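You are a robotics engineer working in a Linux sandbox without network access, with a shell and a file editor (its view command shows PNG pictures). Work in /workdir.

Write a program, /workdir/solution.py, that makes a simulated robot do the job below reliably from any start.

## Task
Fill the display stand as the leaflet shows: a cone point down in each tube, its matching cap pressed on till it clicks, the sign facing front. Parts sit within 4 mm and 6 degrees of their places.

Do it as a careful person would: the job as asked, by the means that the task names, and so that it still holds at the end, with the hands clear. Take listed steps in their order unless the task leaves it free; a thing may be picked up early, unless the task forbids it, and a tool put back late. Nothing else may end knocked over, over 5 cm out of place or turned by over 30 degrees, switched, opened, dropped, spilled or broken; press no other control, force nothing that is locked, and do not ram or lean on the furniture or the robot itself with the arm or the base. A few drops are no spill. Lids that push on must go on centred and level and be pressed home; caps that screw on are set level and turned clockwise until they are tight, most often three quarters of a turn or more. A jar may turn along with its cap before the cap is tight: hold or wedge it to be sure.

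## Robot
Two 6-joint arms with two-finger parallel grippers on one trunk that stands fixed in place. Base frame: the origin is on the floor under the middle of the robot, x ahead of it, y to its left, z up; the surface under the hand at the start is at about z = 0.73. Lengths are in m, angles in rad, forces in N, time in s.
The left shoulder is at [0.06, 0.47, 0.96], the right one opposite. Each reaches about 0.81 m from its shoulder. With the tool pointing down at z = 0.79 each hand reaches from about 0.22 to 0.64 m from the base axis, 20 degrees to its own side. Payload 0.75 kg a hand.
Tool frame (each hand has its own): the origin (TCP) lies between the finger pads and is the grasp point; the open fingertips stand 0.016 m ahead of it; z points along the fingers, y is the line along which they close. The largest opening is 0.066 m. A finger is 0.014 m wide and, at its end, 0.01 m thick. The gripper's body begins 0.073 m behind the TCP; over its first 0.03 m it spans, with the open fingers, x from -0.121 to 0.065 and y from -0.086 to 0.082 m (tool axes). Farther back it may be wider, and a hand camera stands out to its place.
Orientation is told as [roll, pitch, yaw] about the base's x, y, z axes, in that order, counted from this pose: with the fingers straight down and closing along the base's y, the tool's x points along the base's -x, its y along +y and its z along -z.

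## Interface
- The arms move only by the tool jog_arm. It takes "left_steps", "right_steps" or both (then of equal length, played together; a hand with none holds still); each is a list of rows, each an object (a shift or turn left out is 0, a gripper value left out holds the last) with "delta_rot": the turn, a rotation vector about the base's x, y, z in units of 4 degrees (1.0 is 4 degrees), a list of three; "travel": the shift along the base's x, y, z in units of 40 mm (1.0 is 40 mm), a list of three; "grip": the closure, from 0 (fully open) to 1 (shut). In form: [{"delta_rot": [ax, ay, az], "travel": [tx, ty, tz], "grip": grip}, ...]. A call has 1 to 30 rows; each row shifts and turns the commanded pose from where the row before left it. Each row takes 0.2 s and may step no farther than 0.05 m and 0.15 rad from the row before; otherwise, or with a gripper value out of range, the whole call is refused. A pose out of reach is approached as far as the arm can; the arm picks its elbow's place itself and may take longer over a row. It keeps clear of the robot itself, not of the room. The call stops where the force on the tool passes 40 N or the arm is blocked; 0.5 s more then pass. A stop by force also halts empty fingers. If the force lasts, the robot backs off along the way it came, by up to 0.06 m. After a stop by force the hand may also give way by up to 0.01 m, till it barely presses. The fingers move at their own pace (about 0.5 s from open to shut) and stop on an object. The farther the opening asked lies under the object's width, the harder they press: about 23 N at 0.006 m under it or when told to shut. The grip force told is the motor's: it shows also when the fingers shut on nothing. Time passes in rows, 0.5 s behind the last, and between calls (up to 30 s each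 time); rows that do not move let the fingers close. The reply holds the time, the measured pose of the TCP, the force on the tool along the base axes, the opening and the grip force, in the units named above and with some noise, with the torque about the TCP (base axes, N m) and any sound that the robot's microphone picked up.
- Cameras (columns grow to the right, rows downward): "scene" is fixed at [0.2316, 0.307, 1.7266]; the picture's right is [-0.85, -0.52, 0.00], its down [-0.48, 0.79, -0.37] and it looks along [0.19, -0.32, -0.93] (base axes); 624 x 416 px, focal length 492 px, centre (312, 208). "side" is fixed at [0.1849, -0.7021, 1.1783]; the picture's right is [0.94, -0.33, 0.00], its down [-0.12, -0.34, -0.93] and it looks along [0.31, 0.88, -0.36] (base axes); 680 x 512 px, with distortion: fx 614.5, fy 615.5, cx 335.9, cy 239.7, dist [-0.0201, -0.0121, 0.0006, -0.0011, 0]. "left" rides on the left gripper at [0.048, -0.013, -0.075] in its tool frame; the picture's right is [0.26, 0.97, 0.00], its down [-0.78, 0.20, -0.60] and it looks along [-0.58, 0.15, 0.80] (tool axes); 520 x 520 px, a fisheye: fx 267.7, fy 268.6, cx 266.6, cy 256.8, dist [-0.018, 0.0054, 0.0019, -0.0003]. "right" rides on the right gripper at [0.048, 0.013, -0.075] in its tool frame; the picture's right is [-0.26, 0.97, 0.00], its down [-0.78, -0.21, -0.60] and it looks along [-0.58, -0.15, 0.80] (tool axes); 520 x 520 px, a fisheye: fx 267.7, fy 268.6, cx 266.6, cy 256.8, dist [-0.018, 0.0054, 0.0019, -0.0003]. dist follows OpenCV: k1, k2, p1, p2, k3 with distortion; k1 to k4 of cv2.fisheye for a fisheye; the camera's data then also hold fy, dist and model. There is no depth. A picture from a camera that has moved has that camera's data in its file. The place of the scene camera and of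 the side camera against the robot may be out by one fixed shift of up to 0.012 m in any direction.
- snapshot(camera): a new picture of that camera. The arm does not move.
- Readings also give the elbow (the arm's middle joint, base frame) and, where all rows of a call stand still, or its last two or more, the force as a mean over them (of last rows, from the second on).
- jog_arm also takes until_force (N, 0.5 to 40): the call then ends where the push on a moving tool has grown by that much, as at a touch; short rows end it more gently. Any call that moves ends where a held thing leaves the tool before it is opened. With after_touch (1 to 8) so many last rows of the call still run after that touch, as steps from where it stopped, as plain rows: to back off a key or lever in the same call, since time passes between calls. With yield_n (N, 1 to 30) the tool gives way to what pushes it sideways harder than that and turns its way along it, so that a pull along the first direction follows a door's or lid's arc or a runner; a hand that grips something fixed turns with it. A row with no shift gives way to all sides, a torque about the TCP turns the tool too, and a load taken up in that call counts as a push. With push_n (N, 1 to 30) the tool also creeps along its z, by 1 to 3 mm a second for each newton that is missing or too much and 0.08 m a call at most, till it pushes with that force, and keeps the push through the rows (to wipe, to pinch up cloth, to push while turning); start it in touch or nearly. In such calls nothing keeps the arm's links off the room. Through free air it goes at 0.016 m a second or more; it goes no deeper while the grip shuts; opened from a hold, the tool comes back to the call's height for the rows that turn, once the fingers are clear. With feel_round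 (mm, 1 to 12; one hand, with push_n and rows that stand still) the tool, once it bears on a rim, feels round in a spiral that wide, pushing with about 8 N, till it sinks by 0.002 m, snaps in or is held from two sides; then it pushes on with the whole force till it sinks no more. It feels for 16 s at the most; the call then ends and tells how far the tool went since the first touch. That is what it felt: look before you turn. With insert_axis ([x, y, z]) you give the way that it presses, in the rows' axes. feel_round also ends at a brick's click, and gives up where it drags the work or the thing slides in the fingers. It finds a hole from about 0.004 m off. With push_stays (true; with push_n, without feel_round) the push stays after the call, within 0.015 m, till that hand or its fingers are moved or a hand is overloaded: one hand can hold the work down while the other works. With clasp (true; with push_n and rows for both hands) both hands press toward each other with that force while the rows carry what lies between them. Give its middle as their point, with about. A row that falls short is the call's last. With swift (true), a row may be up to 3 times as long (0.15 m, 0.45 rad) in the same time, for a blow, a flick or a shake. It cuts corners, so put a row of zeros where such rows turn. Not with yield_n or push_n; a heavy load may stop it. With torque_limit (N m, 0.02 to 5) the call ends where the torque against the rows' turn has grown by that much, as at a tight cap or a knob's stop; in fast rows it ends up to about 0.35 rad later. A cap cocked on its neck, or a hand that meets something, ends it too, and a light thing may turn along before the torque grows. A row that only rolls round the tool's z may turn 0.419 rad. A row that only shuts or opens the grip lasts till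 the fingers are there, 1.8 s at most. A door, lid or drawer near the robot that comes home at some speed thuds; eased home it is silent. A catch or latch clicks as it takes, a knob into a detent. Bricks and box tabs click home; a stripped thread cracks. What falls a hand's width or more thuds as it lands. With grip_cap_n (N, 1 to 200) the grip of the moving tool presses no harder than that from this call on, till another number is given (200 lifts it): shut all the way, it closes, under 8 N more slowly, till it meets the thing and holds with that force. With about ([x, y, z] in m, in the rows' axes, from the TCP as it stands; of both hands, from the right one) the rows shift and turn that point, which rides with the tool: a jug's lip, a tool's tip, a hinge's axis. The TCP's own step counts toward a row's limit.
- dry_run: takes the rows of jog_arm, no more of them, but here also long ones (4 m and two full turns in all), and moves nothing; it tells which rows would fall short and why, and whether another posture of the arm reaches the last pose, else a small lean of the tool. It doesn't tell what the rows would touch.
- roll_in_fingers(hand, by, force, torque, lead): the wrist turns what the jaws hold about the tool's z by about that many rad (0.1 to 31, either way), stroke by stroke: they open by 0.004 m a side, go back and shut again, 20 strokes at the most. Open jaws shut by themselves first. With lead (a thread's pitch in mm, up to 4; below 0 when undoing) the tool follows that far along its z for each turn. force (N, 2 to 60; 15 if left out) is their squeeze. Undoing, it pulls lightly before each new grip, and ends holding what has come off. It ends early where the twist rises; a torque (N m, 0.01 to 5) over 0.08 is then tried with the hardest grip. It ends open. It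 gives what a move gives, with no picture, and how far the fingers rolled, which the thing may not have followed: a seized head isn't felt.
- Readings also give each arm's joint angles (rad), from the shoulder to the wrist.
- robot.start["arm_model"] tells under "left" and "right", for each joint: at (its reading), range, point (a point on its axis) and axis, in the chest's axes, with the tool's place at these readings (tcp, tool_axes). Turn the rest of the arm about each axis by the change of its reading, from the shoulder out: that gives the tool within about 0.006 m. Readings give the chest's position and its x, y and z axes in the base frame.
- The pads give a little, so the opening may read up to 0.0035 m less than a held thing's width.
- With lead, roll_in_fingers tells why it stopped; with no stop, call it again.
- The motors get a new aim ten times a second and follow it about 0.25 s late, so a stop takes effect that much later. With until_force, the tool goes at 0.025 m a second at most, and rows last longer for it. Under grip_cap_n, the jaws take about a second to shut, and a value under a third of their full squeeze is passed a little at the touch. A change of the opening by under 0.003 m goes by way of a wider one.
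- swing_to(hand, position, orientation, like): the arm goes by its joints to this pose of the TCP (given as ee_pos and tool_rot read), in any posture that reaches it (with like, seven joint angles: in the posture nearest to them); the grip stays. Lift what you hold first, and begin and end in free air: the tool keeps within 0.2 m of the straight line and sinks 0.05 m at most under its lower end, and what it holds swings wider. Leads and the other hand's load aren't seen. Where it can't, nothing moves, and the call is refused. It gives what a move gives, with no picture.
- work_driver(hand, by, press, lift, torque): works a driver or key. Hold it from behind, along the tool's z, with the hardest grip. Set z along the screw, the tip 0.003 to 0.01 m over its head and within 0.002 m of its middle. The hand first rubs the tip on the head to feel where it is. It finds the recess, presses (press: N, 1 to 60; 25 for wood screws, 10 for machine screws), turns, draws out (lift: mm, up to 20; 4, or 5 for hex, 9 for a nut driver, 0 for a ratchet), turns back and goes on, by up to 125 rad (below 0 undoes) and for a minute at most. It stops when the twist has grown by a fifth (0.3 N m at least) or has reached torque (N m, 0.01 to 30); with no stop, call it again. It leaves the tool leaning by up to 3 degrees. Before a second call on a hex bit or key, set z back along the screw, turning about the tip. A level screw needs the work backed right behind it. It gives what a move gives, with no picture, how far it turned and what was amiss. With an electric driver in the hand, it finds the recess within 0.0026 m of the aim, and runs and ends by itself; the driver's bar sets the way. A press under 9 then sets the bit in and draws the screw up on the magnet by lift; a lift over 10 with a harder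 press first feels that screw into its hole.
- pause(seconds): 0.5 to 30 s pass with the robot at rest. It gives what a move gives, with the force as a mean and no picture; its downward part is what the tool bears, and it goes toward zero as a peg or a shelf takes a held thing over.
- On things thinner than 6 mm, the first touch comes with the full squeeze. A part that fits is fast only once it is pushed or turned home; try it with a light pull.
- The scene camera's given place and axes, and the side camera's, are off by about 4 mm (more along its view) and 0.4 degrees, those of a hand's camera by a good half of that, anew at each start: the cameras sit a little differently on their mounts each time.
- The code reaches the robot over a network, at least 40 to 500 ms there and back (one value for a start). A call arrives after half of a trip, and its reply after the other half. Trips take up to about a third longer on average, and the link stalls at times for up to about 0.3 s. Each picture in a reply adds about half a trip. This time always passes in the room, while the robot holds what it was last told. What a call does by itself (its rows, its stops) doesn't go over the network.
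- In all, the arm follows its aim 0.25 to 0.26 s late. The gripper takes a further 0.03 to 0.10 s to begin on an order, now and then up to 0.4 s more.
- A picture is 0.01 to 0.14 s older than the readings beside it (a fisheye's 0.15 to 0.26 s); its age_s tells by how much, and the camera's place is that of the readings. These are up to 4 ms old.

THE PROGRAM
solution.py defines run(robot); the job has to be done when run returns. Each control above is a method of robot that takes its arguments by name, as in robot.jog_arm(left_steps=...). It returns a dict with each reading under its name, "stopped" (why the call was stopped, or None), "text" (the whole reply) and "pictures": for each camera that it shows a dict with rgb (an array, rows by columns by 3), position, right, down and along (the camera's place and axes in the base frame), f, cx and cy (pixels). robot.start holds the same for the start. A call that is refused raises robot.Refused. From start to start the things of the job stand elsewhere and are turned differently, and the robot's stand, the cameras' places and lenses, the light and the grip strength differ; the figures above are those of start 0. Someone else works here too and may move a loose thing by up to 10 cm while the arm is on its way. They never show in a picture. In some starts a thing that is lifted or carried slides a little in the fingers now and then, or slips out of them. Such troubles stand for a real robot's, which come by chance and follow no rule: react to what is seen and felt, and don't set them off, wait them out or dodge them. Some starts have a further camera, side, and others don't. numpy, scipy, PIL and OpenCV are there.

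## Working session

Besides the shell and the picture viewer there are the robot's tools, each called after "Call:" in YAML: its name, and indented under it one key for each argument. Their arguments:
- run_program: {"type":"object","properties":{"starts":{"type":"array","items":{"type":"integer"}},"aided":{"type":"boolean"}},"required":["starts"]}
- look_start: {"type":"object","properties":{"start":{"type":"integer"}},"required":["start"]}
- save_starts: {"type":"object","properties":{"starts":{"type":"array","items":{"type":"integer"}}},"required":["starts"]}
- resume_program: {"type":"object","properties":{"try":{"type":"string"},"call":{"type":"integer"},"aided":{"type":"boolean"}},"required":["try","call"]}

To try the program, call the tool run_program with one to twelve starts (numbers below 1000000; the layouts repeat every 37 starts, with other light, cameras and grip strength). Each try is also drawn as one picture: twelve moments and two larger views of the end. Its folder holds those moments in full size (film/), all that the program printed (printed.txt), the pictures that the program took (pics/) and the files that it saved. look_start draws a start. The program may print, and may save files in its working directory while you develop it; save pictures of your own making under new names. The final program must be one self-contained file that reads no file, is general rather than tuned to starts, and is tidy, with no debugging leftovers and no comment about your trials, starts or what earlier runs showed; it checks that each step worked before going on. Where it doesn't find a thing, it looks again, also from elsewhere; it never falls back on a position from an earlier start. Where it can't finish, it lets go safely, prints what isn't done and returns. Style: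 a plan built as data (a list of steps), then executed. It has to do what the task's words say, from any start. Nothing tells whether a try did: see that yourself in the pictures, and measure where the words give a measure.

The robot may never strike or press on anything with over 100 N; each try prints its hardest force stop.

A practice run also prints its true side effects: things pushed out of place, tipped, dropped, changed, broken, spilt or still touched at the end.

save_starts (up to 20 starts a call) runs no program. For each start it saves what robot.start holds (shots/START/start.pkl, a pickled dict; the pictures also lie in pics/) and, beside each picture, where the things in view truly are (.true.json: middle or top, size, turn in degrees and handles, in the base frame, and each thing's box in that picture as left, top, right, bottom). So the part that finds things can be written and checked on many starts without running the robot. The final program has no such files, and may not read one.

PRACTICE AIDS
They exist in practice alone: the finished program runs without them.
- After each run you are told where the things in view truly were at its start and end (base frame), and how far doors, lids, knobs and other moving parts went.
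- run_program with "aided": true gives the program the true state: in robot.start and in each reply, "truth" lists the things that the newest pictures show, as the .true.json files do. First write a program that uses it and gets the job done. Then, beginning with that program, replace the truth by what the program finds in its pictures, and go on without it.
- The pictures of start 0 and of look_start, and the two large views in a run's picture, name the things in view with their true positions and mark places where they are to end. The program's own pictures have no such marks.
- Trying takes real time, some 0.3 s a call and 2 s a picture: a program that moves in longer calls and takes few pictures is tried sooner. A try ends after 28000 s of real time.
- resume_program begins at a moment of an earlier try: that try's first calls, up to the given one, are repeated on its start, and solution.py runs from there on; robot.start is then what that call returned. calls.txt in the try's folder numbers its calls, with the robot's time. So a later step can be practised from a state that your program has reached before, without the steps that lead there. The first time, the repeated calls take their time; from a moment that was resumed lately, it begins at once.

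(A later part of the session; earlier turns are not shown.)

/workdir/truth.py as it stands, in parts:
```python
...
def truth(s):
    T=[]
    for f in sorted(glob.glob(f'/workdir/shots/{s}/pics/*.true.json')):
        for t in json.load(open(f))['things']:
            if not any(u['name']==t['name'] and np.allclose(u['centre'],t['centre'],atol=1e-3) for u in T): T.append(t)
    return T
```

```bash
cd /workdir; cat src/c_edges.py src/d_shapes.py
```

```text
from b_kin import *  # DEV

# ------------------------------------------------- fitting outlines to pictures
#
# An outline is an array of samples, each three vectors in a body's own axes: a point on an edge,
# the edge's direction and the way to its brighter side (zero where either side may be brighter).


def samples(points, along, bright=0.0):
    points = np.asarray(points, float)
    return np.stack([points, np.broadcast_to(along, points.shape), np.broadcast_to(bright, points.shape)], 1)


def line(a, b, bright=0.0, step=0.004):
    a, b = np.asarray(a, float), np.asarray(b, float)
    n = max(2, int(np.linalg.norm(b - a) / step))
    return samples(a + np.outer((np.arange(n) + 0.5) / n, b - a), unit(b - a), bright)


def ring(centre, radius, bright=0.0, n=20, start=0.0, sweep=2 * np.pi):
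    """A level circle or arc; bright is +1 where the outside is the brighter, -1 where the inside is."""
    a = start + sweep * (np.arange(n) + 0.5) / n
    out = np.column_stack([np.cos(a), np.sin(a), np.zeros(n)])
    return samples(centre + radius * out, np.cross(UP, out), bright * out)


def flanks(eye, foot, top, r_foot, r_top, bright=0.0, step=0.004):
    """The two contour lines of a round rod, as seen from the eye."""
    foot, top = np.asarray(foot, float), np.asarray(top, float)
    axis = unit(top - foot)
    across = (eye - foot) - axis * ((eye - foot) @ axis)
    radius_at_eye = r_foot + (r_top - r_foot) * ((eye - foot) @ axis) / np.linalg.norm(top - foot)
    cosine = radius_at_eye / max(np.linalg.norm(across), 1e-9)
    if abs(cosine) > 0.9:
        return np.zeros((0, 3, 3))
    outs = [cosine * unit(across) + s * np.sqrt(1 - cosine ** 2) * np.cross(axis, unit(across)) for s in (1, -1)]
    return np.concatenate([line(foot + r_foot * o, top + r_top * o, bright * o, step) for o in outs])


def box_edges(low, high, step=0.004, floor=True):
    """The top, upright and (with floor) bottom edges of a box."""
    corners = [(low[0], low[1]), (high[0], low[1]), (high[0], high[1]), (low[0], high[1])]
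    parts = []
    for a, b in zip(corners, corners[1:] + corners[:1]):
        parts += [line((*a, high[2]), (*b, high[2]), step=step), line((*a, low[2]), (*a, high[2]), step=step)]
        if floor:
            parts.append(line((*a, low[2]), (*b, low[2]), step=2 * step))
    return np.concatenate(parts)


def moved(T, outline):
    out = outline @ T[:3, :3].T
    out[:, 0] += T[:3, 3]
    return out


def behind_box(eye, P, low, high, slack=0.0004):
    """Which points the box hides from the eye."""
    d = P - eye
    d = np.where(np.abs(d) < 1e-9, 1e-9, d)
    a, b = (np.asarray(low) + slack - eye) / d, (np.asarray(high) - slack - eye) / d
    enter, leave = np.minimum(a, b).max(-1), np.maximum(a, b).min(-1)
    return (enter < leave) & (enter < 1) & (leave > 0)


def behind_rod(eye, P, foot, top, radius):
    """Which points a round rod with flat ends hides from the eye."""
    length = np.linalg.norm(top - foot)
    axis = (top - foot) / length
    d, e = P - eye, eye - foot
    dz, ez = d @ axis, e @ axis
    dz = np.where(np.abs(dz) < 1e-9, 1e-9, dz)
    dr, er = d - dz[..., None] * axis, e - ez * axis
    a = np.maximum(np.sum(dr * dr, -1), 1e-12)
    middle = -(dr @ er) / a
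    square = middle ** 2 - (er @ er - radius ** 2) / a
    half = np.sqrt(np.maximum(square, 0))
    enter = np.maximum(middle - half, np.minimum(-ez / dz, (length - ez) / dz))
    leave = np.minimum(middle + half, np.maximum(-ez / dz, (length - ez) / dz))
    return (square > 0) & (enter < leave) & (enter < 1) & (leave > 0)


def read_at(image, px):
    """The image's values at pixels, interpolated."""
    flat = np.asarray(px, np.float32).reshape(-1, 2)
    rows = -(-len(flat) // 1024)
    grid = np.zeros((max(rows, 1) * 1024, 2), np.float32)
    grid[:len(flat)] = flat
    values = cv2.remap(image, grid.reshape(-1, 1024, 2), None, cv2.INTER_LINEAR, borderMode=cv2.BORDER_REPLICATE)
    return values.reshape((-1,) + image.shape[2:])[:len(flat)].reshape(np.shape(px)[:-1] + image.shape[2:])


def in_frame(picture, px, margin=4):
    inside = np.all((px > margin) & (px < np.array([picture.width, picture.height]) - 1 - margin), -1)
    if picture.fisheye:
        inside &= np.linalg.norm(px - picture.centre, axis=-1) < 272 - margin
    return inside


def edge_profiles(picture, outline, reach, faint=0.04):
    """For an outline in the camera's axes: pixels, normals, offsets and how edge-like the picture is at each."""
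    px = picture.pixels(outline[:, 0])
    along = unit(picture.pixels(outline[:, 0] + 1e-4 * outline[:, 1]) - px)
    normal = along[:, ::-1] * [1, -1]
    polarity = np.sign(np.sum((picture.pixels(outline[:, 0] + 1e-4 * outline[:, 2]) - px) * normal, 1))
    offsets = np.arange(-reach - 2, reach + 2.01, 0.5)
    grid = (px[:, None, None] + offsets[None, :, None, None] * normal[:, None, None]
            + np.array([-1.3, 0, 1.3])[None, None, :, None] * along[:, None, None])
    values = read_at(picture.rgb.astype(np.float32), grid).mean(2)
    slope = 2 * ndimage.gaussian_filter1d(values, 1.3, axis=1, order=1, mode="nearest")
    steep = np.linalg.norm(slope, axis=2) / np.sqrt(3)
    steep *= (polarity[:, None] == 0) | (slope.sum(2) * polarity[:, None] > 0)
    level = ndimage.uniform_filter1d(values.mean(2), 9, axis=1) + 25
    contrast = steep / level / faint
    return px, normal, offsets, steep, contrast ** 2 / (1 + contrast ** 2)


def edge_candidates(offsets, steep, strength):
    """The subpixel offset of each profile's peaks, and their strengths (zero off the peaks)."""
    before, at, after = steep[:, :-2], steep[:, 1:-1], steep[:, 2:]
    peak = (at > before) & (at >= after)
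    fine = np.clip(0.25 * (before - after) / np.minimum(before - 2 * at + after, -1e-9), -0.3, 0.3)
    weight = strength[:, 1:-1] * peak
    best = np.argsort(-weight, axis=1)[:, :5]
    return np.take_along_axis(offsets[1:-1] + fine, best, 1), np.take_along_axis(weight, best, 1)


@dataclass
class Fit:
    x: np.ndarray
    cov: np.ndarray
    hits: np.ndarray
    outline: np.ndarray

    @property  # DEV
    def share(self):  # DEV
        return float(self.hits.mean()) if len(self.hits) else 0.0  # DEV


def fit_outline(picture, select, x, prior_cov, reaches=(6, 2.5), faint=0.04, sample_noise=1.0):
    """Adjust x, whose prior is zero with this covariance, till an outline lies on the picture's edges.

    select(x) settles which samples are in view and returns a function from x to them, in the camera's axes.
    """
    prior = np.linalg.inv(prior_cov)
    x, info, hits = np.array(x, float), prior, np.zeros(0)
    for reach in reaches:
        place = select(x)
        outline = place(x)
        if len(outline) < 4:
            return Fit(0 * x, prior_cov, np.zeros(0, bool), outline)
        px, normal, *profiles = edge_profiles(picture, outline, reach, faint)
        found, strength = edge_candidates(*profiles)
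        J = np.column_stack([np.sum((picture.pixels(place(x + 1e-5 * e)[:, 0]) - px) * normal, 1) / 1e-5
                             for e in np.eye(len(x))])
        step = np.zeros(len(x))
        for spread in np.geomspace(0.6 * reach, max(0.6, 0.15 * reach), 7):
            weight = strength * np.exp(-0.5 * ((found - (J @ step)[:, None]) / spread) ** 2)
            total = weight.sum(1)
            aim = (weight * found).sum(1) / np.maximum(total, 1e-9)
            trust = total / (total + 0.25) / max(sample_noise, spread) ** 2
            info = prior + (J.T * trust) @ J
            step = np.linalg.solve(info, (J.T * trust) @ aim - prior @ x)
        hits = ((np.abs(found - (J @ step)[:, None]) < 1.0) * strength).max(1) > 0.3
        x = x + step
    return Fit(x, np.linalg.inv(info), hits, place(x))
from c_edges import *  # DEV

# ------------------------------------------------------------------ shapes
#
# Each shape stands on the origin of its own axes, z up.

TABLE = 0.73


class Block:
    """Boxes with an outline, and the seats that hold parts."""

    def __init__(self, boxes, edges, seats=()):
        self.boxes = np.array(boxes, float)
        self.edges = edges
        self.seats = np.array(seats, float)
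        self.half = self.boxes[0, 1, :2]
        self.height = self.boxes[:, 1, 2].max()

    def outline(self, eye):
        return self.edges[~self.hides(eye, self.edges[:, 0], slack=0.0004, lift=0.002)]

    def hides(self, eye, P, slack=-0.001, lift=0.0):
        sunk = np.any([np.all((P > low + 1e-4) & (P < high - 1e-4), -1) for low, high in self.boxes], 0)
        P = P + lift * sunk[..., None] * UP
        return np.any([behind_box(eye, P, low, high, slack) for low, high in self.boxes], 0)

    def distance(self, P):
        outside = [np.maximum(low - P, P - high) for low, high in self.boxes]
        return np.min([np.linalg.norm(np.maximum(d, 0), axis=-1) + np.minimum(d.max(-1), 0) for d in outside], 0)


class Rod:
    """A round part, straight or tapered."""

    def __init__(self, height, r_foot, r_top):
        self.height, self.r_foot, self.r_top = height, r_foot, r_top

    def outline(self, eye):
        top, toward = self.height * UP, np.arctan2(eye[1], eye[0])
        parts = [flanks(eye, 0 * UP, top, self.r_foot, self.r_top, step=self.height / 24 + 0.001)]
        for centre, radius, whole in ((top, self.r_top, eye[2] > self.height), (0 * UP, self.r_foot, eye[2] < 0)):
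            if whole:
                parts.append(ring(centre, radius, n=24))
            elif np.hypot(eye[0], eye[1]) > 1.2 * radius > 0.004:
                parts.append(ring(centre, radius, n=10, start=toward - 1.3, sweep=2.6))
        return np.concatenate(parts)

    def hides(self, eye, P):
        return behind_rod(eye, P, 0 * UP, self.height * UP, max(self.r_foot, self.r_top) + 0.001)

    def distance(self, P):
        out = np.hypot(P[..., 0], P[..., 1]) - max(self.r_foot, self.r_top)
        up = np.maximum(P[..., 2] - self.height, -P[..., 2])
        return np.hypot(np.maximum(out, 0), np.maximum(up, 0)) + np.minimum(np.maximum(out, up), 0)


def stand_shape():
    """Three tiers, lowest at the front (-y): a slot for the sign, then two rows of holes."""
    half = 0.075
    profile = [(-0.06, 0), (-0.06, 0.016), (-0.036, 0.016), (-0.036, 0.036),
               (0.012, 0.036), (0.012, 0.056), (0.06, 0.056), (0.06, 0)]
    holes = np.array([(x, y, z) for y, z in ((-0.012, 0.036), (0.036, 0.056)) for x in (-0.046, 0, 0.046)])
    edges = [line((-half, *profile[k]), (half, *profile[k])) for k in (1, 3, 5, 6)]
    edges += [line((x, *a), (x, *b)) for x in (-half, half) for a, b in zip(profile, profile[1:])]
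    edges += [ring(hole - 0.0016 * UP, 0.0101, bright=1) for hole in holes]
    boxes = [((-half, y, 0), (half, 0.06, z)) for y, z in profile[1:6:2]]
    return Block(boxes, np.concatenate(edges), holes - 0.0278 * UP)


def rack_shape(half, height, seats, hole=0.0):
    low, high = (-half[0], -half[1], 0), (half[0], half[1], height)
    rims = [ring(np.array([x, y, height]), hole, n=12) for x, y, _ in seats if hole]
    return Block([(low, high)], np.concatenate([box_edges(low, high)] + rims), seats)


STAND = stand_shape()
TUBE_RACK = rack_shape((0.072, 0.048), 0.0305, [(x, y, 0.006) for y in (-0.023, 0.023) for x in (-0.046, 0, 0.046)], 0.01)
CONE_RACK = rack_shape((0.0417, 0.0712), 0.034, [(x, y, 0.008) for y in (-0.045, 0, 0.045) for x in (-0.019, 0.019)])
SIGN_HOLDER = rack_shape((0.055, 0.025), 0.0148, [(0, 0, 0.006)])
SIGN = rack_shape((0.045, 0.0015), 0.042, [])
TUBE = Rod(0.117, 0.0095, 0.0095)
CONE = Rod(0.109, 0.002, 0.0065)
CAP = Rod(0.015, 0.0118, 0.0118)

# The hand, in the tool's axes. The fingers lie a little off the tool's axis, toward the camera.

FINGER_X = 0.0038
FINGER_END = 0.016
FULL_OPENING = 0.066
CAMERA_MOUNT = {"left": pose(rot([-0.544, -0.4185, 1.264]), [0.0477, -0.0127, -0.0755]),
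                "right": pose(rot([-0.448, -0.5825, 1.759]), [0.0477, 0.0127, -0.0755])}


def frustum(*sections):
    """The corners of rectangles (x0, x1, y0, y1, z)."""
    return np.array([(x, y, z) for x0, x1, y0, y1, z in sections for x in (x0, x1) for y in (y0, y1)])


def hand_hulls(opening):
    """Convex pieces of the hand, the fingers' first."""
    finger = [frustum((-0.0048, 0.0048, 0, 0.002, FINGER_END), (-0.0253, 0.017, 0.0056, 0.027, -0.04)),
              frustum((-0.028, 0.02, 0.005, 0.026, -0.04), (-0.028, 0.025, 0.006, 0.028, -0.05),
                      (-0.028, 0.024, 0.008, 0.032, -0.075))]
    hulls = [(piece + [FINGER_X, opening / 2, 0]) * [1, s, 1] for piece in finger for s in (1, -1)]
    return hulls + [frustum((-0.034, 0.034, -0.078, 0.078, -0.074), (-0.04, 0.04, -0.078, 0.078, -0.16)),
                    frustum((0.03, 0.066, -0.035, 0.035, -0.072), (0.03, 0.066, -0.035, 0.035, -0.1)),
                    frustum((-0.121, -0.04, -0.026, 0.026, -0.095), (-0.121, -0.04, -0.026, 0.026, -0.15))]


def finger_outline(eye, opening):
    """The edges of the fingertips that stand out against the table."""
    edges = []
    for s in (1, -1):
        def at(x, y, z):
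            return FINGER_X + x, s * (opening / 2 + y), z
        out = np.array([0.0, s, 0.0])
        edges.append(line(at(0.0048, 0.0019, FINGER_END), at(0.0104, 0.0143, -0.012), out, 0.002))
        if s * eye[1] < opening / 2 - 0.003:
            edges.append(line(at(-0.0048, -0.0001, FINGER_END), at(-0.0253, 0.0056, -0.04), -out, 0.0025))
            edges.append(line(at(-0.004, -0.0001, FINGER_END), at(0.004, -0.0001, FINGER_END), -out, 0.0015))
    return np.concatenate(edges)
```

```bash
cd /workdir; cat src/e_world.py src/g_arm.py
```

```text
from d_shapes import *  # DEV

# ------------------------------------------------------ what is known of the room
#
# One Gaussian state holds the errors of both arms' readings and of every body's place.
# Each outline that is fitted to a picture narrows it.

FREE = np.array([0.01, 0.01, 1e-5, 1e-5, 1e-5, 0.05])


class Body:
    """A thing whose pose is told in its parent's axes (None: the room's)."""

    def __init__(self, world, name, shape, parent, local, doubt, colour=None):
        self.world, self.name, self.shape, self.colour = world, name, shape, colour
        self.slot = world.allot(doubt)
        self.parent, self.local = parent, local
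        world.bodies.append(self)

    def put(self, parent, local, doubt):
        self.parent, self.local = parent, local
        self.world.reset(self.slot, doubt)

    def local_pose(self, x=None):
        error = (self.world.x if x is None else x)[self.slot]
        return self.local @ pose(rot(error[3:]), error[:3])

    def pose(self, x=None):
        return self.local_pose(x) if self.parent is None else self.parent.pose(x) @ self.local_pose(x)

    def slots(self):
        return self.slot if self.parent is None else np.r_[self.slot, self.parent.slots()]

    @property
    def foot(self):
        return self.pose()[:3, 3]

    @property
    def top(self):
        return apply(self.pose(), self.shape.height * UP)


class Hand:
    """Where a tool and its camera truly are, given the joints' readings."""

    def __init__(self, world, side):
        self.world, self.side = world, side
        self.offsets = world.allot([0.012, 0.015, 0.015, 0.05, 0.05, 0.05])
        self.sag = world.allot([0.002] * 4)
        self.base = world.allot([0.002, 0.002, 0.003, 0.008, 0.008, 0.001])
        self.mount = world.allot([0.002] * 3 + [0.003] * 3)
        self.stray_doubt = np.array([0.0006] * 3 + [0.002] * 3)
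        self.stray = world.allot(self.stray_doubt)
        self.q, self.torques, self.opening, self.seen_at = np.zeros(6), np.zeros(6), FULL_OPENING, np.eye(4)

    def read(self, q):
        self.q, self.torques = q, weight_torques(self.side, q)

    def pose(self, x=None, q=None):
        x = self.world.x if x is None else x
        q, torques = (self.q, self.torques) if q is None else (q, weight_torques(self.side, q))
        q = q + x[self.offsets]
        q[1:5] += x[self.sag] * torques[1:5]
        T = shifted(forward(self.side, q), -SHOULDER[self.side])
        T = shifted(pose(rot(x[self.base][3:]), x[self.base][:3]) @ T, SHOULDER[self.side])
        return nudged(T, x[self.stray])

    def slots(self):
        return np.r_[self.offsets, self.sag, self.base, self.stray]

    def lens(self, x=None):
        return nudged(CAMERA_MOUNT[self.side], (self.world.x if x is None else x)[self.mount])

    def joints_for(self, T, near):
        """The readings at which the tool truly has this pose; None where it is out of reach."""
        q = near
        for _ in range(3):
            q = inverse(self.side, T @ inv(self.pose(q=q)) @ forward(self.side, q), near)
            if q is None:
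                return None
        return q

    def wander(self):
        """What the model leaves unexplained holds only near the pose at which it was seen."""
        T = forward(self.side, self.q)
        way = gap(self.seen_at, T)
        kept = 0.97 * np.exp(-np.linalg.norm(way[:3]) / 0.15 - np.linalg.norm(way[3:]) / 0.8)
        self.world.fade(self.stray, kept, self.stray_doubt)
        self.seen_at = T


class View:
    """A picture from a hand's camera."""

    def __init__(self, hand, picture):
        self.hand, self.picture = hand, picture
        self.mask = np.zeros((picture.height, picture.width), np.uint8)
        for hull in hand_hulls(hand.opening)[:4]:
            between = np.linspace(0, 1, 5)[:, None, None, None]
            cloud = (hull[:, None] * between + hull[None] * (1 - between)).reshape(-1, 3)
            cv2.fillConvexPoly(self.mask, cv2.convexHull(picture.project(hand.lens(), cloud).astype(np.int32)), 1)
        self.mask[465:] = 1
        self.mask = cv2.dilate(self.mask, np.ones((5, 5)))

    def camera(self, x=None):
        return self.hand.pose(x) @ self.hand.lens(x)

    def slots(self):
        return np.r_[self.hand.slots(), self.hand.mount]

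    def clear(self, P):
        """Which points of the room are in the picture and not behind the fingers."""
        px = self.picture.project(self.camera(), P)
        return in_frame(self.picture, px) & (read_at(self.mask, px) == 0)


@dataclass
class Sighting:
    """A fitted outline, and the state that would follow from it."""
    x: np.ndarray
    P: np.ndarray
    hits: np.ndarray
    surprise: float
    outline: np.ndarray

    @property
    def share(self):
        return float(self.hits.mean()) if len(self.hits) else 0.0


class World:
    def __init__(self):
        self.x, self.P = np.zeros(0), np.zeros((0, 0))
        self.bodies = []
        self.hands = {side: Hand(self, side) for side in SIDE}

    def allot(self, doubt):
        slot = len(self.x) + np.arange(len(doubt))
        self.x, self.P = np.pad(self.x, (0, len(doubt))), np.pad(self.P, (0, len(doubt)))
        self.reset(slot, doubt)
        return slot

    def fade(self, slot, kept, doubt):
        self.x[slot] *= kept
        self.P[slot] *= kept
        self.P[:, slot] *= kept
        self.P[slot, slot] += (1 - kept ** 2) * np.square(doubt)

    def reset(self, slot, doubt):
        self.fade(slot, 0.0, doubt)

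    def loosen(self, body, doubt):
        self.P[body.slot, body.slot] += np.square(doubt)

    def accept(self, sighting):
        self.x, self.P = sighting.x, sighting.P

    def hidden(self, eye, P, but=()):
        """Which points lie behind a body."""
        out = np.zeros(P.shape[:-1], bool)
        for body in self.bodies:
            if body not in but:
                back = inv(body.pose())
                out |= body.shape.hides(apply(back, eye), apply(back, P))
        return out

    def linearise(self, relation, slots):
        """The covariance of a pose that depends on the state, and the state's best answer to a change in it."""
        slots, T = np.unique(slots), relation(self.x)
        H = np.zeros((6, len(self.x)))
        for k in slots:
            x = self.x.copy()
            x[k] += 1e-6
            moved_T = relation(x)
            turn = moved_T[:3, :3] @ T[:3, :3].T
            H[:, k] = np.r_[moved_T[:3, 3] - T[:3, 3], turn[2, 1], turn[0, 2], turn[1, 0]] / 1e-6
        cov = H @ self.P @ H.T + 1e-11 * np.eye(6)
        return cov, np.linalg.solve(cov, H @ self.P).T

    def fit(self, picture, relation, slots, outline_at, faint=0.04, sample_noise=1.0):
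        """Fit an outline, whose pose in the camera's axes is relation(state)."""
        cov, gain = self.linearise(relation, slots)

        def select(y):
            outline = outline_at(self.x + gain @ y)
            return lambda z: moved(relation(self.x + gain @ z), outline)

        fits = [fit_outline(picture, select, y, cov, (5, 2.5), faint, sample_noise)
                for y in first_guesses(picture, select, cov, faint)]
        best = max(fits, key=lambda f: f.hits.sum() - 0.5 * f.x @ np.linalg.solve(cov, f.x))
        return Sighting(self.x + gain @ best.x, self.P - gain @ (cov - best.cov) @ gain.T, best.hits,
                        float(np.sqrt(best.x @ np.linalg.solve(cov, best.x))), best.outline)

    def sight(self, view, body, through=(), **how):
        """Fit a body's outline to a view; the bodies in through don't count as hiding it."""
        def outline_at(x):
            T, camera = body.pose(x), view.camera(x)
            outline = body.shape.outline(apply(inv(T), camera[:3, 3]))
            P = apply(view.camera() @ inv(camera) @ T, outline[:, 0])
            hidden = self.hidden(camera[:3, 3], apply(T, outline[:, 0]), but=(body, *through))
            return outline[view.clear(P) & ~hidden]

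        return self.fit(view.picture, lambda x: inv(view.camera(x)) @ body.pose(x),
                        np.r_[view.slots(), body.slots()], outline_at, **how)

    def sight_fingers(self, view):
        hand = view.hand
        outline = finger_outline(hand.lens()[:3, 3], hand.opening)
        return self.fit(view.picture, lambda x: inv(hand.lens(x)), hand.mount, lambda x: outline, 0.1, 0.7)


def first_guesses(picture, select, cov, faint, count=3):
    """Where the doubt spans many pixels, search it on a grid and return the likeliest starts for a fit."""
    place = select(np.zeros(6))
    outline = place(np.zeros(6))
    if len(outline) < 4:
        return [np.zeros(6)]
    thin = slice(None, None, 1 + len(outline) // 120)
    px = picture.pixels(outline[thin, 0])
    normal = unit(picture.pixels(outline[thin, 0] + 1e-4 * outline[thin, 1]) - px)[:, ::-1] * [1, -1]
    root = np.linalg.cholesky(cov)
    J = np.stack([(picture.pixels(place(1e-3 * c)[thin, 0]) - px) / 1e-3 for c in root.T], -1)
    _, spans, ways = np.linalg.svd(np.einsum("ni,nik->nk", normal, J) / np.sqrt(len(px)), full_matrices=False)
    wide = int(min(np.sum(spans > 1.2), 3))
    if wide == 0:
        return [np.zeros(6)]
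    step = max(1.5, (np.prod(7 * spans[:wide]) / 20000) ** (1 / wide))
    axes = [np.arange(-int(3.5 * s / step), int(3.5 * s / step) + 1) * step / s for s in spans[:wide]]
    grid = np.stack(np.meshgrid(*axes, indexing="ij"), -1)
    soft = cv2.GaussianBlur(np.log(picture.rgb.astype(np.float32) + 25), (0, 0), 0.6 * step + 0.4)
    at = px + np.einsum("nik,...k->...ni", J @ ways[:wide].T, grid)
    across = step * normal
    contrast = np.square(read_at(soft, at + across) - read_at(soft, at - across)).mean(-1) / (4 * faint) ** 2
    score = 0.4 * (contrast / (1 + contrast)).sum(-1) - 0.5 * np.square(grid).sum(-1)
    peaks = np.argwhere(score == ndimage.maximum_filter(score, 3))
    peaks = peaks[np.argsort(-score[tuple(peaks.T)])[:count]]
    return [root @ ways[:wide].T @ grid[tuple(k)] for k in peaks]
from e_world import *  # DEV

# ------------------------------------------------------------------ moving
#
# A joint stays put till its aim leaves a band of friction, and then trails the aim by the band's edge.
# The aims are given with that lag added; the lag is learnt from where the joints come to rest.

RESTING_LAG = np.array([0.0, -0.024, -0.006, 0.0, 0.0, 0.0])
COMMAND_DOUBT = np.array([0.003, 0.003, 0.005, 0.006, 0.01, 0.006])
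STIFFNESS = np.array([100.0, 250.0, 225.0, 15.0, 37.0, 10.0])
ROW_SHIFT, ROW_TURN = 0.048, 0.145
FAST, SLOW, CREEP = 0.03, 0.008, 0.003


class Trouble(Exception):
    """A step did not go as planned."""


class Arm:
    def __init__(self, robot, world, side):
        self.robot, self.world, self.side, self.hand = robot, world, side, world.hands[side]
        self.take(robot.start)
        self.command = forward(side, self.hand.q + RESTING_LAG)
        self.way = np.zeros(6)
        self.trim = np.zeros(12)
        self.trim_cov = np.diag(np.r_[COMMAND_DOUBT, [0.002] * 6, [0.001] * 6] ** 2)

    def take(self, reply):
        """Keep the readings of a reply."""
        side = self.side
        angles = joints_from_reading(side, reply[side + "_joint angles"])
        R = Rotation.from_euler("xyz", reply[side + "_tool_rot"]).as_matrix() @ TOOL_DOWN
        self.read_pose(pose(R, reply[side + "_ee_pos"]), angles)
        self.hand.opening = reply[side + "_grip_width"]
        self.squeeze = reply[side + "_gripper_force"]
        self.reply = reply

    def read_pose(self, T, near):
        q = inverse(self.side, T, near)
        self.hand.read(q if q is not None and np.abs(q - near).max() < 0.05 else near)

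    def look(self):
        picture = Picture(self.robot.snapshot(camera=self.side)["pictures"][self.side])
        self.read_pose(picture.T @ inv(CAMERA_MOUNT[self.side]), self.hand.q)
        self.hand.wander()
        trace("look", arm=self, picture=picture)  # DEV
        return View(self.hand, picture)

    def lag(self, q, way):
        torque = weight_torques(self.side, q)
        middle = [0, -0.0076 - 0.0024 * torque[1], -0.006, -0.01 * torque[3], -0.005 * torque[4], 0]
        half = [0.0026, 0.0102 + 0.0012 * torque[1], 0.005, 0.003, 0.004, 0.004]
        return middle + self.trim[:6] + way * (half + self.trim[6:])

    def learn(self, distance):
        """Narrow the commanded pose and the lags from where the joints have come to rest."""
        q = self.hand.q
        aims = inverse(self.side, self.command, q)
        if aims is None:
            return
        self.trim_cov[6:12, 6:12] += np.eye(6) * 0.001 ** 2 * min(distance / 0.1, 2.0)
        H = np.hstack([-np.linalg.pinv(jacobian(self.side, q), 1e-2), np.eye(6), np.diag(self.way)])
        miss = aims - q - self.lag(q, self.way)
        noise = np.where(np.abs(self.way) > 0.99, [0.001, 0.0015, 0.002, 0.003, 0.003, 0.003], 0.03)
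        gain = np.linalg.solve(H @ self.trim_cov @ H.T + np.diag(noise ** 2), H @ self.trim_cov).T
        change = gain @ miss
        self.trim_cov -= gain @ H @ self.trim_cov
        self.command, self.trim = nudged(self.command, change[:6]), self.trim + change[6:]

    def play(self, commands, grip=None, **options):
        """Send commanded poses as rows. Returns why the robot stopped early, or None."""
        rows = []
        for T in commands:
            way = gap(self.command, T)
            n = int(max(np.linalg.norm(way[:3]) / ROW_SHIFT, np.linalg.norm(way[3:]) / ROW_TURN)) + 1
            row = {"travel": (way[:3] / n / 0.04).tolist(), "delta_rot": (np.degrees(way[3:]) / n / 4).tolist()}
            rows += [row if grip is None else {**row, "grip": float(grip)}] * n
            self.command = T
        for k in range(0, len(rows), 30):
            self.take(self.robot.jog_arm(**{self.side + "_steps": rows[k:k + 30]}, **options))
            trace("jog", arm=self, rows=rows[k:k + 30], options=options)  # DEV
            if self.reply["stopped"]:
                self.forget_command()
                return self.reply["stopped"]
        return None

    def forget_command(self):
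        self.way = np.zeros(6)
        self.command = forward(self.side, self.hand.q + self.lag(self.hand.q, self.way))
        self.trim_cov[:6, :6] += np.diag((3 * COMMAND_DOUBT) ** 2)

    def joint_path(self, goals, steps):
        """Joint readings along straight lines through true tool poses, a row apart, easing into each."""
        path = [self.hand.q]
        for goal, step in zip(goals, np.broadcast_to(steps, len(goals))):
            end = self.hand.joints_for(goal, path[-1])
            if end is None:
                raise Trouble("a pose is out of reach")
            start = forward(self.side, path[-1])
            way = gap(start, forward(self.side, end))
            length = max(np.linalg.norm(way[:3]), 0.25 * np.linalg.norm(way[3:]), 1e-6)
            left = length
            while left > 0:
                left = left - min(step, left / 2) if left > min(step, CREEP) else 0.0
                path.append(inverse(self.side, nudged(start, way * (1 - left / length)), path[-1]))
                if path[-1] is None:
                    raise Trouble("the way leads out of reach")

    def move(self, *goals, step=FAST, opening=None, touching=False, **options):
        """Go through true tool poses; step is the length of a row, one for all or one for each."""
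        path = self.joint_path(goals, step)
        commands = []
        for before, q in zip(path, path[1:]):
            way = np.clip(0.9 * self.way + (q - before) / 0.001, -1, 1)
            if np.abs(way - self.way).max() > 1.2:
                commands.append(forward(self.side, before + self.lag(before, way)))
            commands.append(forward(self.side, q + self.lag(q, way)))
            self.way = way
        grip = None if opening is None else 1 - opening / FULL_OPENING
        stopped = self.play(commands, grip, **options)
        miss = gap(goals[-1], self.hand.pose())
        if not stopped and not touching and np.linalg.norm(miss[:3]) < 0.02:
            self.learn(np.linalg.norm(np.diff(path, axis=0), axis=1).sum() / 2)
        trace("move", arm=self, goal=goals[-1], miss=miss, stopped=stopped)  # DEV
        return stopped

    def press(self, T, point, forces):
        """Bear down on a point with these forces, a row each, aiming the joints so that the tool keeps the pose T."""
        q = self.hand.joints_for(T, self.hand.q)
        J = jacobian(self.side, q)
        torque = J.T @ np.r_[-UP, np.cross(point - T[:3, 3], -UP)]
        self.way = np.clip(np.linalg.lstsq(J, np.r_[-UP, 0, 0, 0], rcond=1e-2)[0] / 0.5, -1, 1)
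        return self.play([forward(self.side, q + self.lag(q, self.way) + force * torque / STIFFNESS) for force in forces])

    def jaws(self, opening, force=None):
        options = {} if force is None else {"grip_cap_n": force}
        self.play([self.command], 1 - opening / FULL_OPENING, **options)
```

```bash
cd /workdir; cat exp.py solution.py src/tracer.py show.py
```

```text
import sys; sys.path.insert(0,'/workdir'); sys.path.insert(0,'/workdir/src')
from dev import *
import tracer
from g_arm import *
from truth import truth
def radial(side,p): d=p-SHOULDER[side]; return np.arctan2(d[1],d[0])
def hold(side,p,tilt,zg=.008,turn=0):
    R=tool_axes(radial(side,p)+turn,tilt); return pose(R,p-R@[FINGER_X,0,zg])
def need(side,pts,zg=.008):
    for t in np.radians(np.arange(0,85,2)):
        if all(np.linalg.norm(apply(hold(side,p,t,zg),[0,0,-HAND_LENGTH])-SHOULDER[side])<.58 for p in pts): return t
    return t
def viewpose(side,p,far,turn=0,extra=0):
    for t in np.radians(np.arange(0,85,2)):
        T=hold(side,p,t+extra,far,turn)
        if np.linalg.norm(apply(T,[0,0,-HAND_LENGTH])-SHOULDER[side])<.57: break
    return T
def layout(robot):
    T=robot.start['truth']; T=T['things'] if isinstance(T,dict) else T
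    c=[t for t in T if 'sign' in t['name']][0]['centre']
    return min(range(37),key=lambda s:np.linalg.norm(np.array([t for t in truth(s) if 'sign' in t['name']][0]['centre'])-c))
def build(W,s):
    T=truth(s); B={}
    for name,key,shape in (('stand','stand',STAND),('tube rack','tube',TUBE_RACK),('cone rack','cone',CONE_RACK),('holder','sign',SIGN_HOLDER)):
        t=[t for t in T if key in t['name']]; B[name]=Body(W,name,shape,None,flat_pose(*np.mean([u['centre'][:2] for u in t],0),np.radians(t[0]['yaw']),TABLE),FREE*.3)
    B['tubes']=[Body(W,'tube',TUBE,B['tube rack'],pose(None,p),[.0004,.0004,1e-5,.006,.006,1e-5]) for p in TUBE_RACK.seats]
    B['cones']=[Body(W,'cone',CONE,B['cone rack'],pose(None,p),[.0004,.0004,1e-5,.01,.01,1e-5]) for p in CONE_RACK.seats]
    B['sign']=Body(W,'sign',SIGN,B['holder'],pose(None,SIGN_HOLDER.seats[0]),[.001,.0004,1e-5,.01,1e-5,.005])
    B['caps']=[Body(W,'cap',CAP,None,flat_pose(*t['centre'][:2],0,TABLE),[.003,.003,1e-5,1e-5,1e-5,1e-5],t['name']) for t in T if 'cap' in t['name']]
    return B
def see(A,*bodies,least=.55,tag=''):
    V=A.look(); out=[]
    for b in bodies:
        f=A.world.sight(V,b); out.append('%s %.2f/%d s%.1f'%(b.name,f.share,len(f.hits),f.surprise))
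        if f.share>least and f.surprise<5: A.world.accept(f)
    print(' look',sum(e['kind']=='look' for e in tracer.LOG)-1,tag,*out); return V
def go(A,*T,tag='',**k):
    st=A.move(*T,**k); m=gap(T[-1],A.hand.pose())*1000
    print(' go',tag,m.round(1),'F',A.reply[A.side+'_force'],'w',A.hand.opening,st or ''); return st
PARK={h:pose(tool_axes(0,0),[.28,-SIDE[h]*.42,1.0]) for h in SIDE}
def calibrate(A,B):
    S=B['stand']; p=S.foot+.04*UP
    for k,(far,turn,extra) in enumerate(((.2,0,0),(.15,.5,.2),(.13,-.4,.4))):
        go(A,viewpose(A.side,p,far,turn,extra),tag='view'); V=see(A,S)
        if k==0:
            f=A.world.sight_fingers(V); A.world.accept(f); print(' fingers',f.share)
def sound(A): return [l for l in A.reply['text'].split('\n') if 'sound' in l.lower() or 'click' in l.lower() or 'heard' in l.lower()]
def pick(A,part,rack,tilt,depth,opening,force,zg=.008,lift=.13):
    G=lambda up:hold(A.side,part.top+(up-depth)*UP,tilt,zg)
    bs=[rack] if rack else []
    if part.name!='tube': bs+=[part]
    go(A,G(lift),G(.035),opening=opening,tag='hover'); see(A,*bs)
    go(A,G(.02),G(0),step=SLOW,tag='at')
    A.jaws(0,force); print('grip',A.hand.opening,A.squeeze)
    part.put(A.hand,inv(A.hand.pose())@part.pose(),[.001,.001,.001,.015,.015,1e-5])
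    T=A.hand.pose(); go(A,shifted(T,.035*UP),shifted(T,lift*UP),step=[CREEP*2,FAST],tag='lift')
def over(A,part,foot,tilt):
    Rm=tool_axes(radial(A.side,foot),tilt); return pose(Rm,foot-Rm@part.local_pose()[:3,3])
import sys; sys.path.insert(0,'/workdir')
from exp import *
def run(robot):
    W=World(); s=layout(robot); B=build(W,s); A={h:Arm(robot,W,h) for h in SIDE}; L,R=A['left'],A['right']; S=B['stand']
    for h in SIDE: A[h].move(PARK[h])
    calibrate(R,B); R.move(shifted(R.hand.pose(),.05*UP),PARK['right'])
    calibrate(L,B)
    go(L,shifted(L.hand.pose(),.04*UP),viewpose('left',B['tube rack'].foot+.03*UP,.2)); see(L,B['tube rack'])
    tubes=sorted(B['tubes'],key=lambda b:np.linalg.norm(b.foot-SHOULDER['left']))
    for tube,seat,cap in zip(tubes,STAND.seats[[3,5]],B['caps']):
        sw=lambda:apply(S.pose(),seat)
        tilt=need('left',[tube.top+.14*UP,sw()+.25*UP]); print('tilt',np.degrees(tilt))
        pick(L,tube,B['tube rack'],tilt,.015,.036,20,lift=.15)
        P=lambda up:over(L,tube,sw()+up*UP,tilt)
        go(L,P(.13),P(.05),P(.04),step=[FAST,FAST,SLOW],tag='over'); see(L,S,tube)
        go(L,P(.034),P(.02),P(-.002),step=[SLOW,CREEP,SLOW],touching=True,tag='down')
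        L.jaws(.036); tube.put(S,pose(None,seat),[.0005,.0005,.001,.01,.01,1e-5])
        go(L,shifted(L.hand.pose(),.04*UP),step=SLOW); see(L,S,tube); print('seat',W.x[tube.slot]*1000)
        tilt=need('left',[cap.top,cap.top+.2*UP,sw()+.2*UP]); print('tilt',np.degrees(tilt))
        L.move(shifted(L.hand.pose(),.04*UP))
        pick(L,cap,None,tilt,.002,.045,200,lift=.18)
        R.move(viewpose('right',tube.top-.02*UP,.17,0,.0) if 0 else hold('right',tube.top-.02*UP,1.15,.15)); 
        P=lambda up:over(L,cap,tube.top+up*UP,tilt)
        go(L,P(.05),P(.02),P(.01),step=[FAST,FAST,SLOW],tag='over'); see(L,S,cap); print(W.x[cap.slot]*1000); see(R,S,tube)
        go(L,P(.003),step=CREEP); see(R,S)
        go(L,P(-.006),step=CREEP,touching=True); see(R,S)
        T=P(-.008); f0=0
        for f in (5,10,15,20,25,30,35):
            st=L.press(T,tube.top,np.linspace(f0,f,4)[1:]); f0=f
            print('press',f,(gap(T,L.hand.pose())*1000).round(1),L.reply['left_force'],sound(L),st)
            if st or sound(L): break
        print([k for k in L.reply if not k.startswith(('left','right'))]); see(R,S)
        L.press(L.hand.pose(),tube.top,[f0/2,0,-2]); see(L,S)
        L.jaws(.045); cap.put(tube,pose(None,[0,0,.109]),[.001]*3+[.02]*3); go(L,shifted(L.hand.pose(),.04*UP)); see(L,S,cap); see(R,S,cap); print(W.x[cap.slot]*1000)
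        R.move(PARK['right']); L.move(shifted(L.hand.pose(),.04*UP))
import pickle,copy,numpy as np,cv2,os,builtins
LOG=[]; QUIET=[False]
def trace(kind,**d):
    arm=d.pop('arm',None)
    if arm is not None:
        d.update(side=arm.side,q=arm.hand.q.copy(),opening=arm.hand.opening,T=arm.hand.pose(),t=arm.reply.get('t'),trim=arm.trim.copy(),way=arm.way.copy(),command=arm.command.copy())
        if kind=='jog': d['reply']={k:v for k,v in arm.reply.items() if k not in('pictures',)}
        if kind=='look':
            p=d['picture']; d['picture']=None
            d['world']=pickle.dumps(arm.world); d['n']=sum(e['kind']=='look' for e in LOG)
            d['pic']=copy.copy(p); d['pic'].rgb=None; d['png']=cv2.imencode('.png',p.rgb)[1]
    d['kind']=kind; LOG.append(d)
    with open('trace.pkl','ab') as f: pickle.dump(d,f)
builtins.trace=trace
def read(path):
    L=[]
    with open(path+'/trace.pkl','rb') as f:
        while True:
            try: L.append(pickle.load(f))
            except EOFError: return L
def view(e):
    from e_world import View
    W=pickle.loads(e['world']); p=e['pic']; p.rgb=cv2.imdecode(e['png'],1); return W,View(W.hands[e['side']],p)
import sys
from exp import *
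import tracer
def show(run,ns,box=(0,0,520,520),scale=1,cols=3,over=None,gam=.8):
    Lg=[e for e in tracer.read(glob.glob(f'runs/{run}')[0]) if e['kind']=='look']; ims=[]
    for n in ns:
        W,V=tracer.view(Lg[n]); pts=np.zeros((0,2))
        if over:
            C=V.camera()
            for b in W.bodies:
                if b.name in over:
                    T=b.pose(); o=b.shape.outline(apply(inv(T),C[:3,3])); pts=np.r_[pts,V.picture.project(C,apply(T,o[:,0]))]
        im=draw(V.picture,pts=pts,scale=scale,box=box,gam=gam); cv2.putText(im,str(n),(5,20),0,.7,(0,255,255),2); ims.append(im)
    mont(ims,'v/m.png',cols)
if __name__=='__main__':
    a=sys.argv; show(a[1],eval(a[2]),**eval('dict(%s)'%(a[3] if len(a)>3 else '')))
```

```bash
cd /workdir; cat dev.py truth.py mont.py t26.py dump.py; ls shots/0 shots/0/pics runs; python -c "
from truth import truth
for t in truth(0): print(t)"
```

```text
import sys; sys.path.insert(0,'/workdir/src'); sys.path.insert(0,'/workdir')
from b_kin import *
import json,pickle,glob,os,time
from mont import mont
np.set_printoptions(precision=4,suppress=True,linewidth=170)
def load(path):
    d=json.load(open(path.replace('.png','.json'))); d['rgb']=cv2.imread(path)[:,:,::-1]; return Picture(d)
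def readpose(r,h): return pose(Rotation.from_euler('xyz',r[h+'_tool_rot']).as_matrix()@TOOL_DOWN,r[h+'_ee_pos'])
class Raw:
    def __init__(s,robot):
        s.robot=robot; s.cmd={h:readpose(robot.start,h) for h in SIDE}; s.log=[]; s.last=robot.start
    def go(s,h,T,grip=None,step=0.04,turn=0.12,extra=0,tag='',**kw):
        g=gap(s.cmd[h],T); n=int(max(1,np.ceil(np.linalg.norm(g[:3])/step),np.ceil(np.linalg.norm(g[3:])/turn)))
        row={'travel':list(g[:3]/n/0.04),'delta_rot':list(np.degrees(g[3:])/4/n)}
        if grip is not None: row['grip']=grip
        rows=[row]*n+[{}]*extra
        while rows:
            r=s.robot.jog_arm(**{h+'_steps':rows[:30]},**kw); rows=rows[30:]
        s.cmd[h]=T; s.last=r
        if r['stopped']: print('STOP',tag,r['stopped'])
        s.log.append(dict(kind='go',hand=h,cmd=T,r=r,tag=tag)); return r
    def pause(s,h,t,tag=''):
        r=s.robot.pause(seconds=t); s.last=r; s.log.append(dict(kind='pause',hand=h,cmd=s.cmd[h],r=r,tag=tag)); return r
    def snap(s,c,tag=''):
        r=s.robot.snapshot(camera=c); s.log.append(dict(kind='snap',cam=c,pic=r['pictures'][c],r=s.last,truth=r.get('truth'),tag=tag)); return r
    def save(s): pickle.dump((s.robot.start,s.log),open('log.pkl','wb'))
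def draw(pic,outline=None,hits=None,scale=3,box=None,gam=.7,pts=None):
    im=(255*(pic.rgb[:,:,::-1]/255.)**gam).astype(np.uint8)
    px=pic.pixels(outline[:,0]) if outline is not None else pts
    if box is None:
        lo=np.maximum(px.min(0)-15,0).astype(int); hi=(px.max(0)+15).astype(int); box=(*lo,*hi)
    im=im[box[1]:box[3],box[0]:box[2]]
    if scale>20: scale=scale/max(im.shape[:2])
    im=cv2.resize(im,None,fx=scale,fy=scale,interpolation=cv2.INTER_CUBIC)
    for k,p in enumerate(px):
        c=(0,255,255) if hits is None or k>=len(hits) else ((0,255,0) if hits[k] else (0,0,255))
        cv2.circle(im,tuple(int(round(v*16)) for v in (p-box[:2]+.5)*scale-.5),16,c,-1,cv2.LINE_AA,4)
    return im
import json,glob,numpy as np
def truth(s):
    T=[]
    for f in sorted(glob.glob(f'/workdir/shots/{s}/pics/*.true.json')):
        for t in json.load(open(f))['things']:
            if not any(u['name']==t['name'] and np.allclose(u['centre'],t['centre'],atol=1e-3) for u in T): T.append(t)
    return T
import cv2,numpy as np,sys
def mont(ims,out,cols=3,scale=1.0):
    ims=[cv2.imread(i) if isinstance(i,str) else i for i in ims]
    if scale!=1: ims=[cv2.resize(i,None,fx=scale,fy=scale,interpolation=cv2.INTER_CUBIC if scale>1 else cv2.INTER_AREA) for i in ims]
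    h=max(i.shape[0] for i in ims); w=max(i.shape[1] for i in ims)
    rows=(len(ims)+cols-1)//cols
    M=np.zeros((rows*h,cols*w,3),np.uint8)
    for k,i in enumerate(ims): M[k//cols*h:k//cols*h+i.shape[0],k%cols*w:k%cols*w+i.shape[1]]=i
    cv2.imwrite(out,M)
if __name__=='__main__':
    mont(sys.argv[3:],'/workdir/v/m.png',int(sys.argv[1]),float(sys.argv[2]))
from exp import *
ims=[]
for s in (1,2,5,8,10,13,14,18,21,23,24,35):
    st=pickle.load(open(f'shots/{s}/start.pkl','rb')); p=Picture(st['pictures']['scene'])
    y,x=np.meshgrid(np.arange(.62,-.5,-.002),np.arange(.95,.12,-.002))
    im=read_at(p.rgb,p.project(p.T,np.dstack([x,y,x*0+.745])))[:,:,::-1].copy(); cv2.putText(im,str(s),(5,20),0,.7,(0,0,255),2); ims.append(im)
mont(ims,'v/m.png',3)
import sys
from exp import *
L=tracer.read('runs/'+sys.argv[1]); a,b=float(sys.argv[2]),float(sys.argv[3])
for e in L:
    if e['kind']=='jog' and a<=e['t']<=b:
        r=e['reply']; h=e['side']; extra=[l for l in r['text'].split('\n') if not l.startswith(('left','right','t:','chest'))]
        print(e['t'],h[0],len(e['rows']),e['options'],'T',e['T'][:3,3].round(4),'cmd',e['command'][:3,3].round(3),'q',e['q'].round(2),r[h+'_force'],r[h+'_grip_width'],r['stopped'] or '',*extra)
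runs:
003_start6
004_start6
005_start11
005_start33
005_start4
006_start11
007_start0
008_start29
008_start7
009_start29
009_start7
010_start7
011_start29

shots/0:
pics
start.pkl

shots/0/pics:
000_left.json
000_left.png
000_left.true.json
000_right.json
000_right.png
000_right.true.json
000_scene.json
000_scene.png
000_scene.true.json
000_side.json
000_side.png
000_side.true.json
{'name': 'display stand', 'centre': [0.431, 0.054, 0.758], 'size': [0.15, 0.12, 0.056], 'yaw': -172.0, 'tilt': 0, 'foot_top_z': [0.73, 0.786], 'box': [145, 112, 251, 229]}
{'name': 'clear tube', 'centre': [0.58, 0.376, 0.795], 'size': [0.019, 0.019, 0.117], 'yaw': -113.0, 'tilt': 0, 'foot_top_z': [0.736, 0.853], 'box': [344, 294, 365, 342]}
{'name': 'brown cone', 'centre': [0.45, -0.069, 0.792], 'size': [0.013, 0.013, 0.109], 'yaw': -61.0, 'tilt': 0, 'foot_top_z': [0.738, 0.847], 'box': [89, 165, 127, 191]}
{'name': 'clear tube', 'centre': [0.562, 0.334, 0.795], 'size': [0.019, 0.019, 0.117], 'yaw': -113.0, 'tilt': 0, 'foot_top_z': [0.736, 0.853], 'box': [329, 283, 351, 332]}
{'name': 'white cone', 'centre': [0.371, -0.112, 0.792], 'size': [0.013, 0.013, 0.109], 'yaw': -61.0, 'tilt': 0, 'foot_top_z': [0.738, 0.847], 'box': [62, 111, 108, 136]}
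{'name': 'clear tube', 'centre': [0.545, 0.291, 0.795], 'size': [0.019, 0.019, 0.117], 'yaw': -113.0, 'tilt': 0, 'foot_top_z': [0.736, 0.853], 'box': [314, 270, 335, 321]}
{'name': 'pink cone', 'centre': [0.411, -0.09, 0.792], 'size': [0.013, 0.013, 0.109], 'yaw': -61.0, 'tilt': 0, 'foot_top_z': [0.738, 0.847], 'box': [75, 138, 117, 167]}
{'name': 'clear tube', 'centre': [0.622, 0.358, 0.795], 'size': [0.019, 0.019, 0.117], 'yaw': -113.0, 'tilt': 0, 'foot_top_z': [0.736, 0.853], 'box': [327, 306, 347, 352]}
{'name': 'brown cone', 'centre': [0.468, -0.102, 0.792], 'size': [0.013, 0.013, 0.109], 'yaw': -61.0, 'tilt': 0, 'foot_top_z': [0.738, 0.847], 'box': [75, 172, 109, 194]}
{'name': 'clear tube', 'centre': [0.605, 0.316, 0.795], 'size': [0.019, 0.019, 0.117], 'yaw': -113.0, 'tilt': 0, 'foot_top_z': [0.736, 0.853], 'box': [312, 298, 331, 344]}
{'name': 'white cone', 'centre': [0.389, -0.145, 0.792], 'size': [0.013, 0.013, 0.109], 'yaw': -61.0, 'tilt': 0, 'foot_top_z': [0.738, 0.847], 'box': [44, 121, 90, 147]}
{'name': 'clear tube', 'centre': [0.587, 0.273, 0.795], 'size': [0.019, 0.019, 0.117], 'yaw': -113.0, 'tilt': 0, 'foot_top_z': [0.736, 0.853], 'box': [296, 285, 312, 331]}
{'name': 'pink cone', 'centre': [0.429, -0.124, 0.792], 'size': [0.013, 0.013, 0.109], 'yaw': -61.0, 'tilt': 0, 'foot_top_z': [0.738, 0.847], 'box': [57, 147, 95, 176]}
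{'name': 'sign', 'centre': [0.624, -0.186, 0.757], 'size': [0.09, 0.003, 0.042], 'yaw': -123.0, 'tilt': 0, 'foot_top_z': [0.736, 0.778]}
{'name': 'brown cap', 'centre': [0.483, 0.157, 0.738], 'size': [0.025, 0.025, 0.016], 'yaw': 143.0, 'tilt': 0, 'foot_top_z': [0.73, 0.746], 'box': [251, 208, 267, 227]}
{'name': 'white cap', 'centre': [0.47, 0.37, 0.738], 'size': [0.025, 0.025, 0.016], 'yaw': -109.0, 'tilt': 0, 'foot_top_z': [0.73, 0.746]}
```

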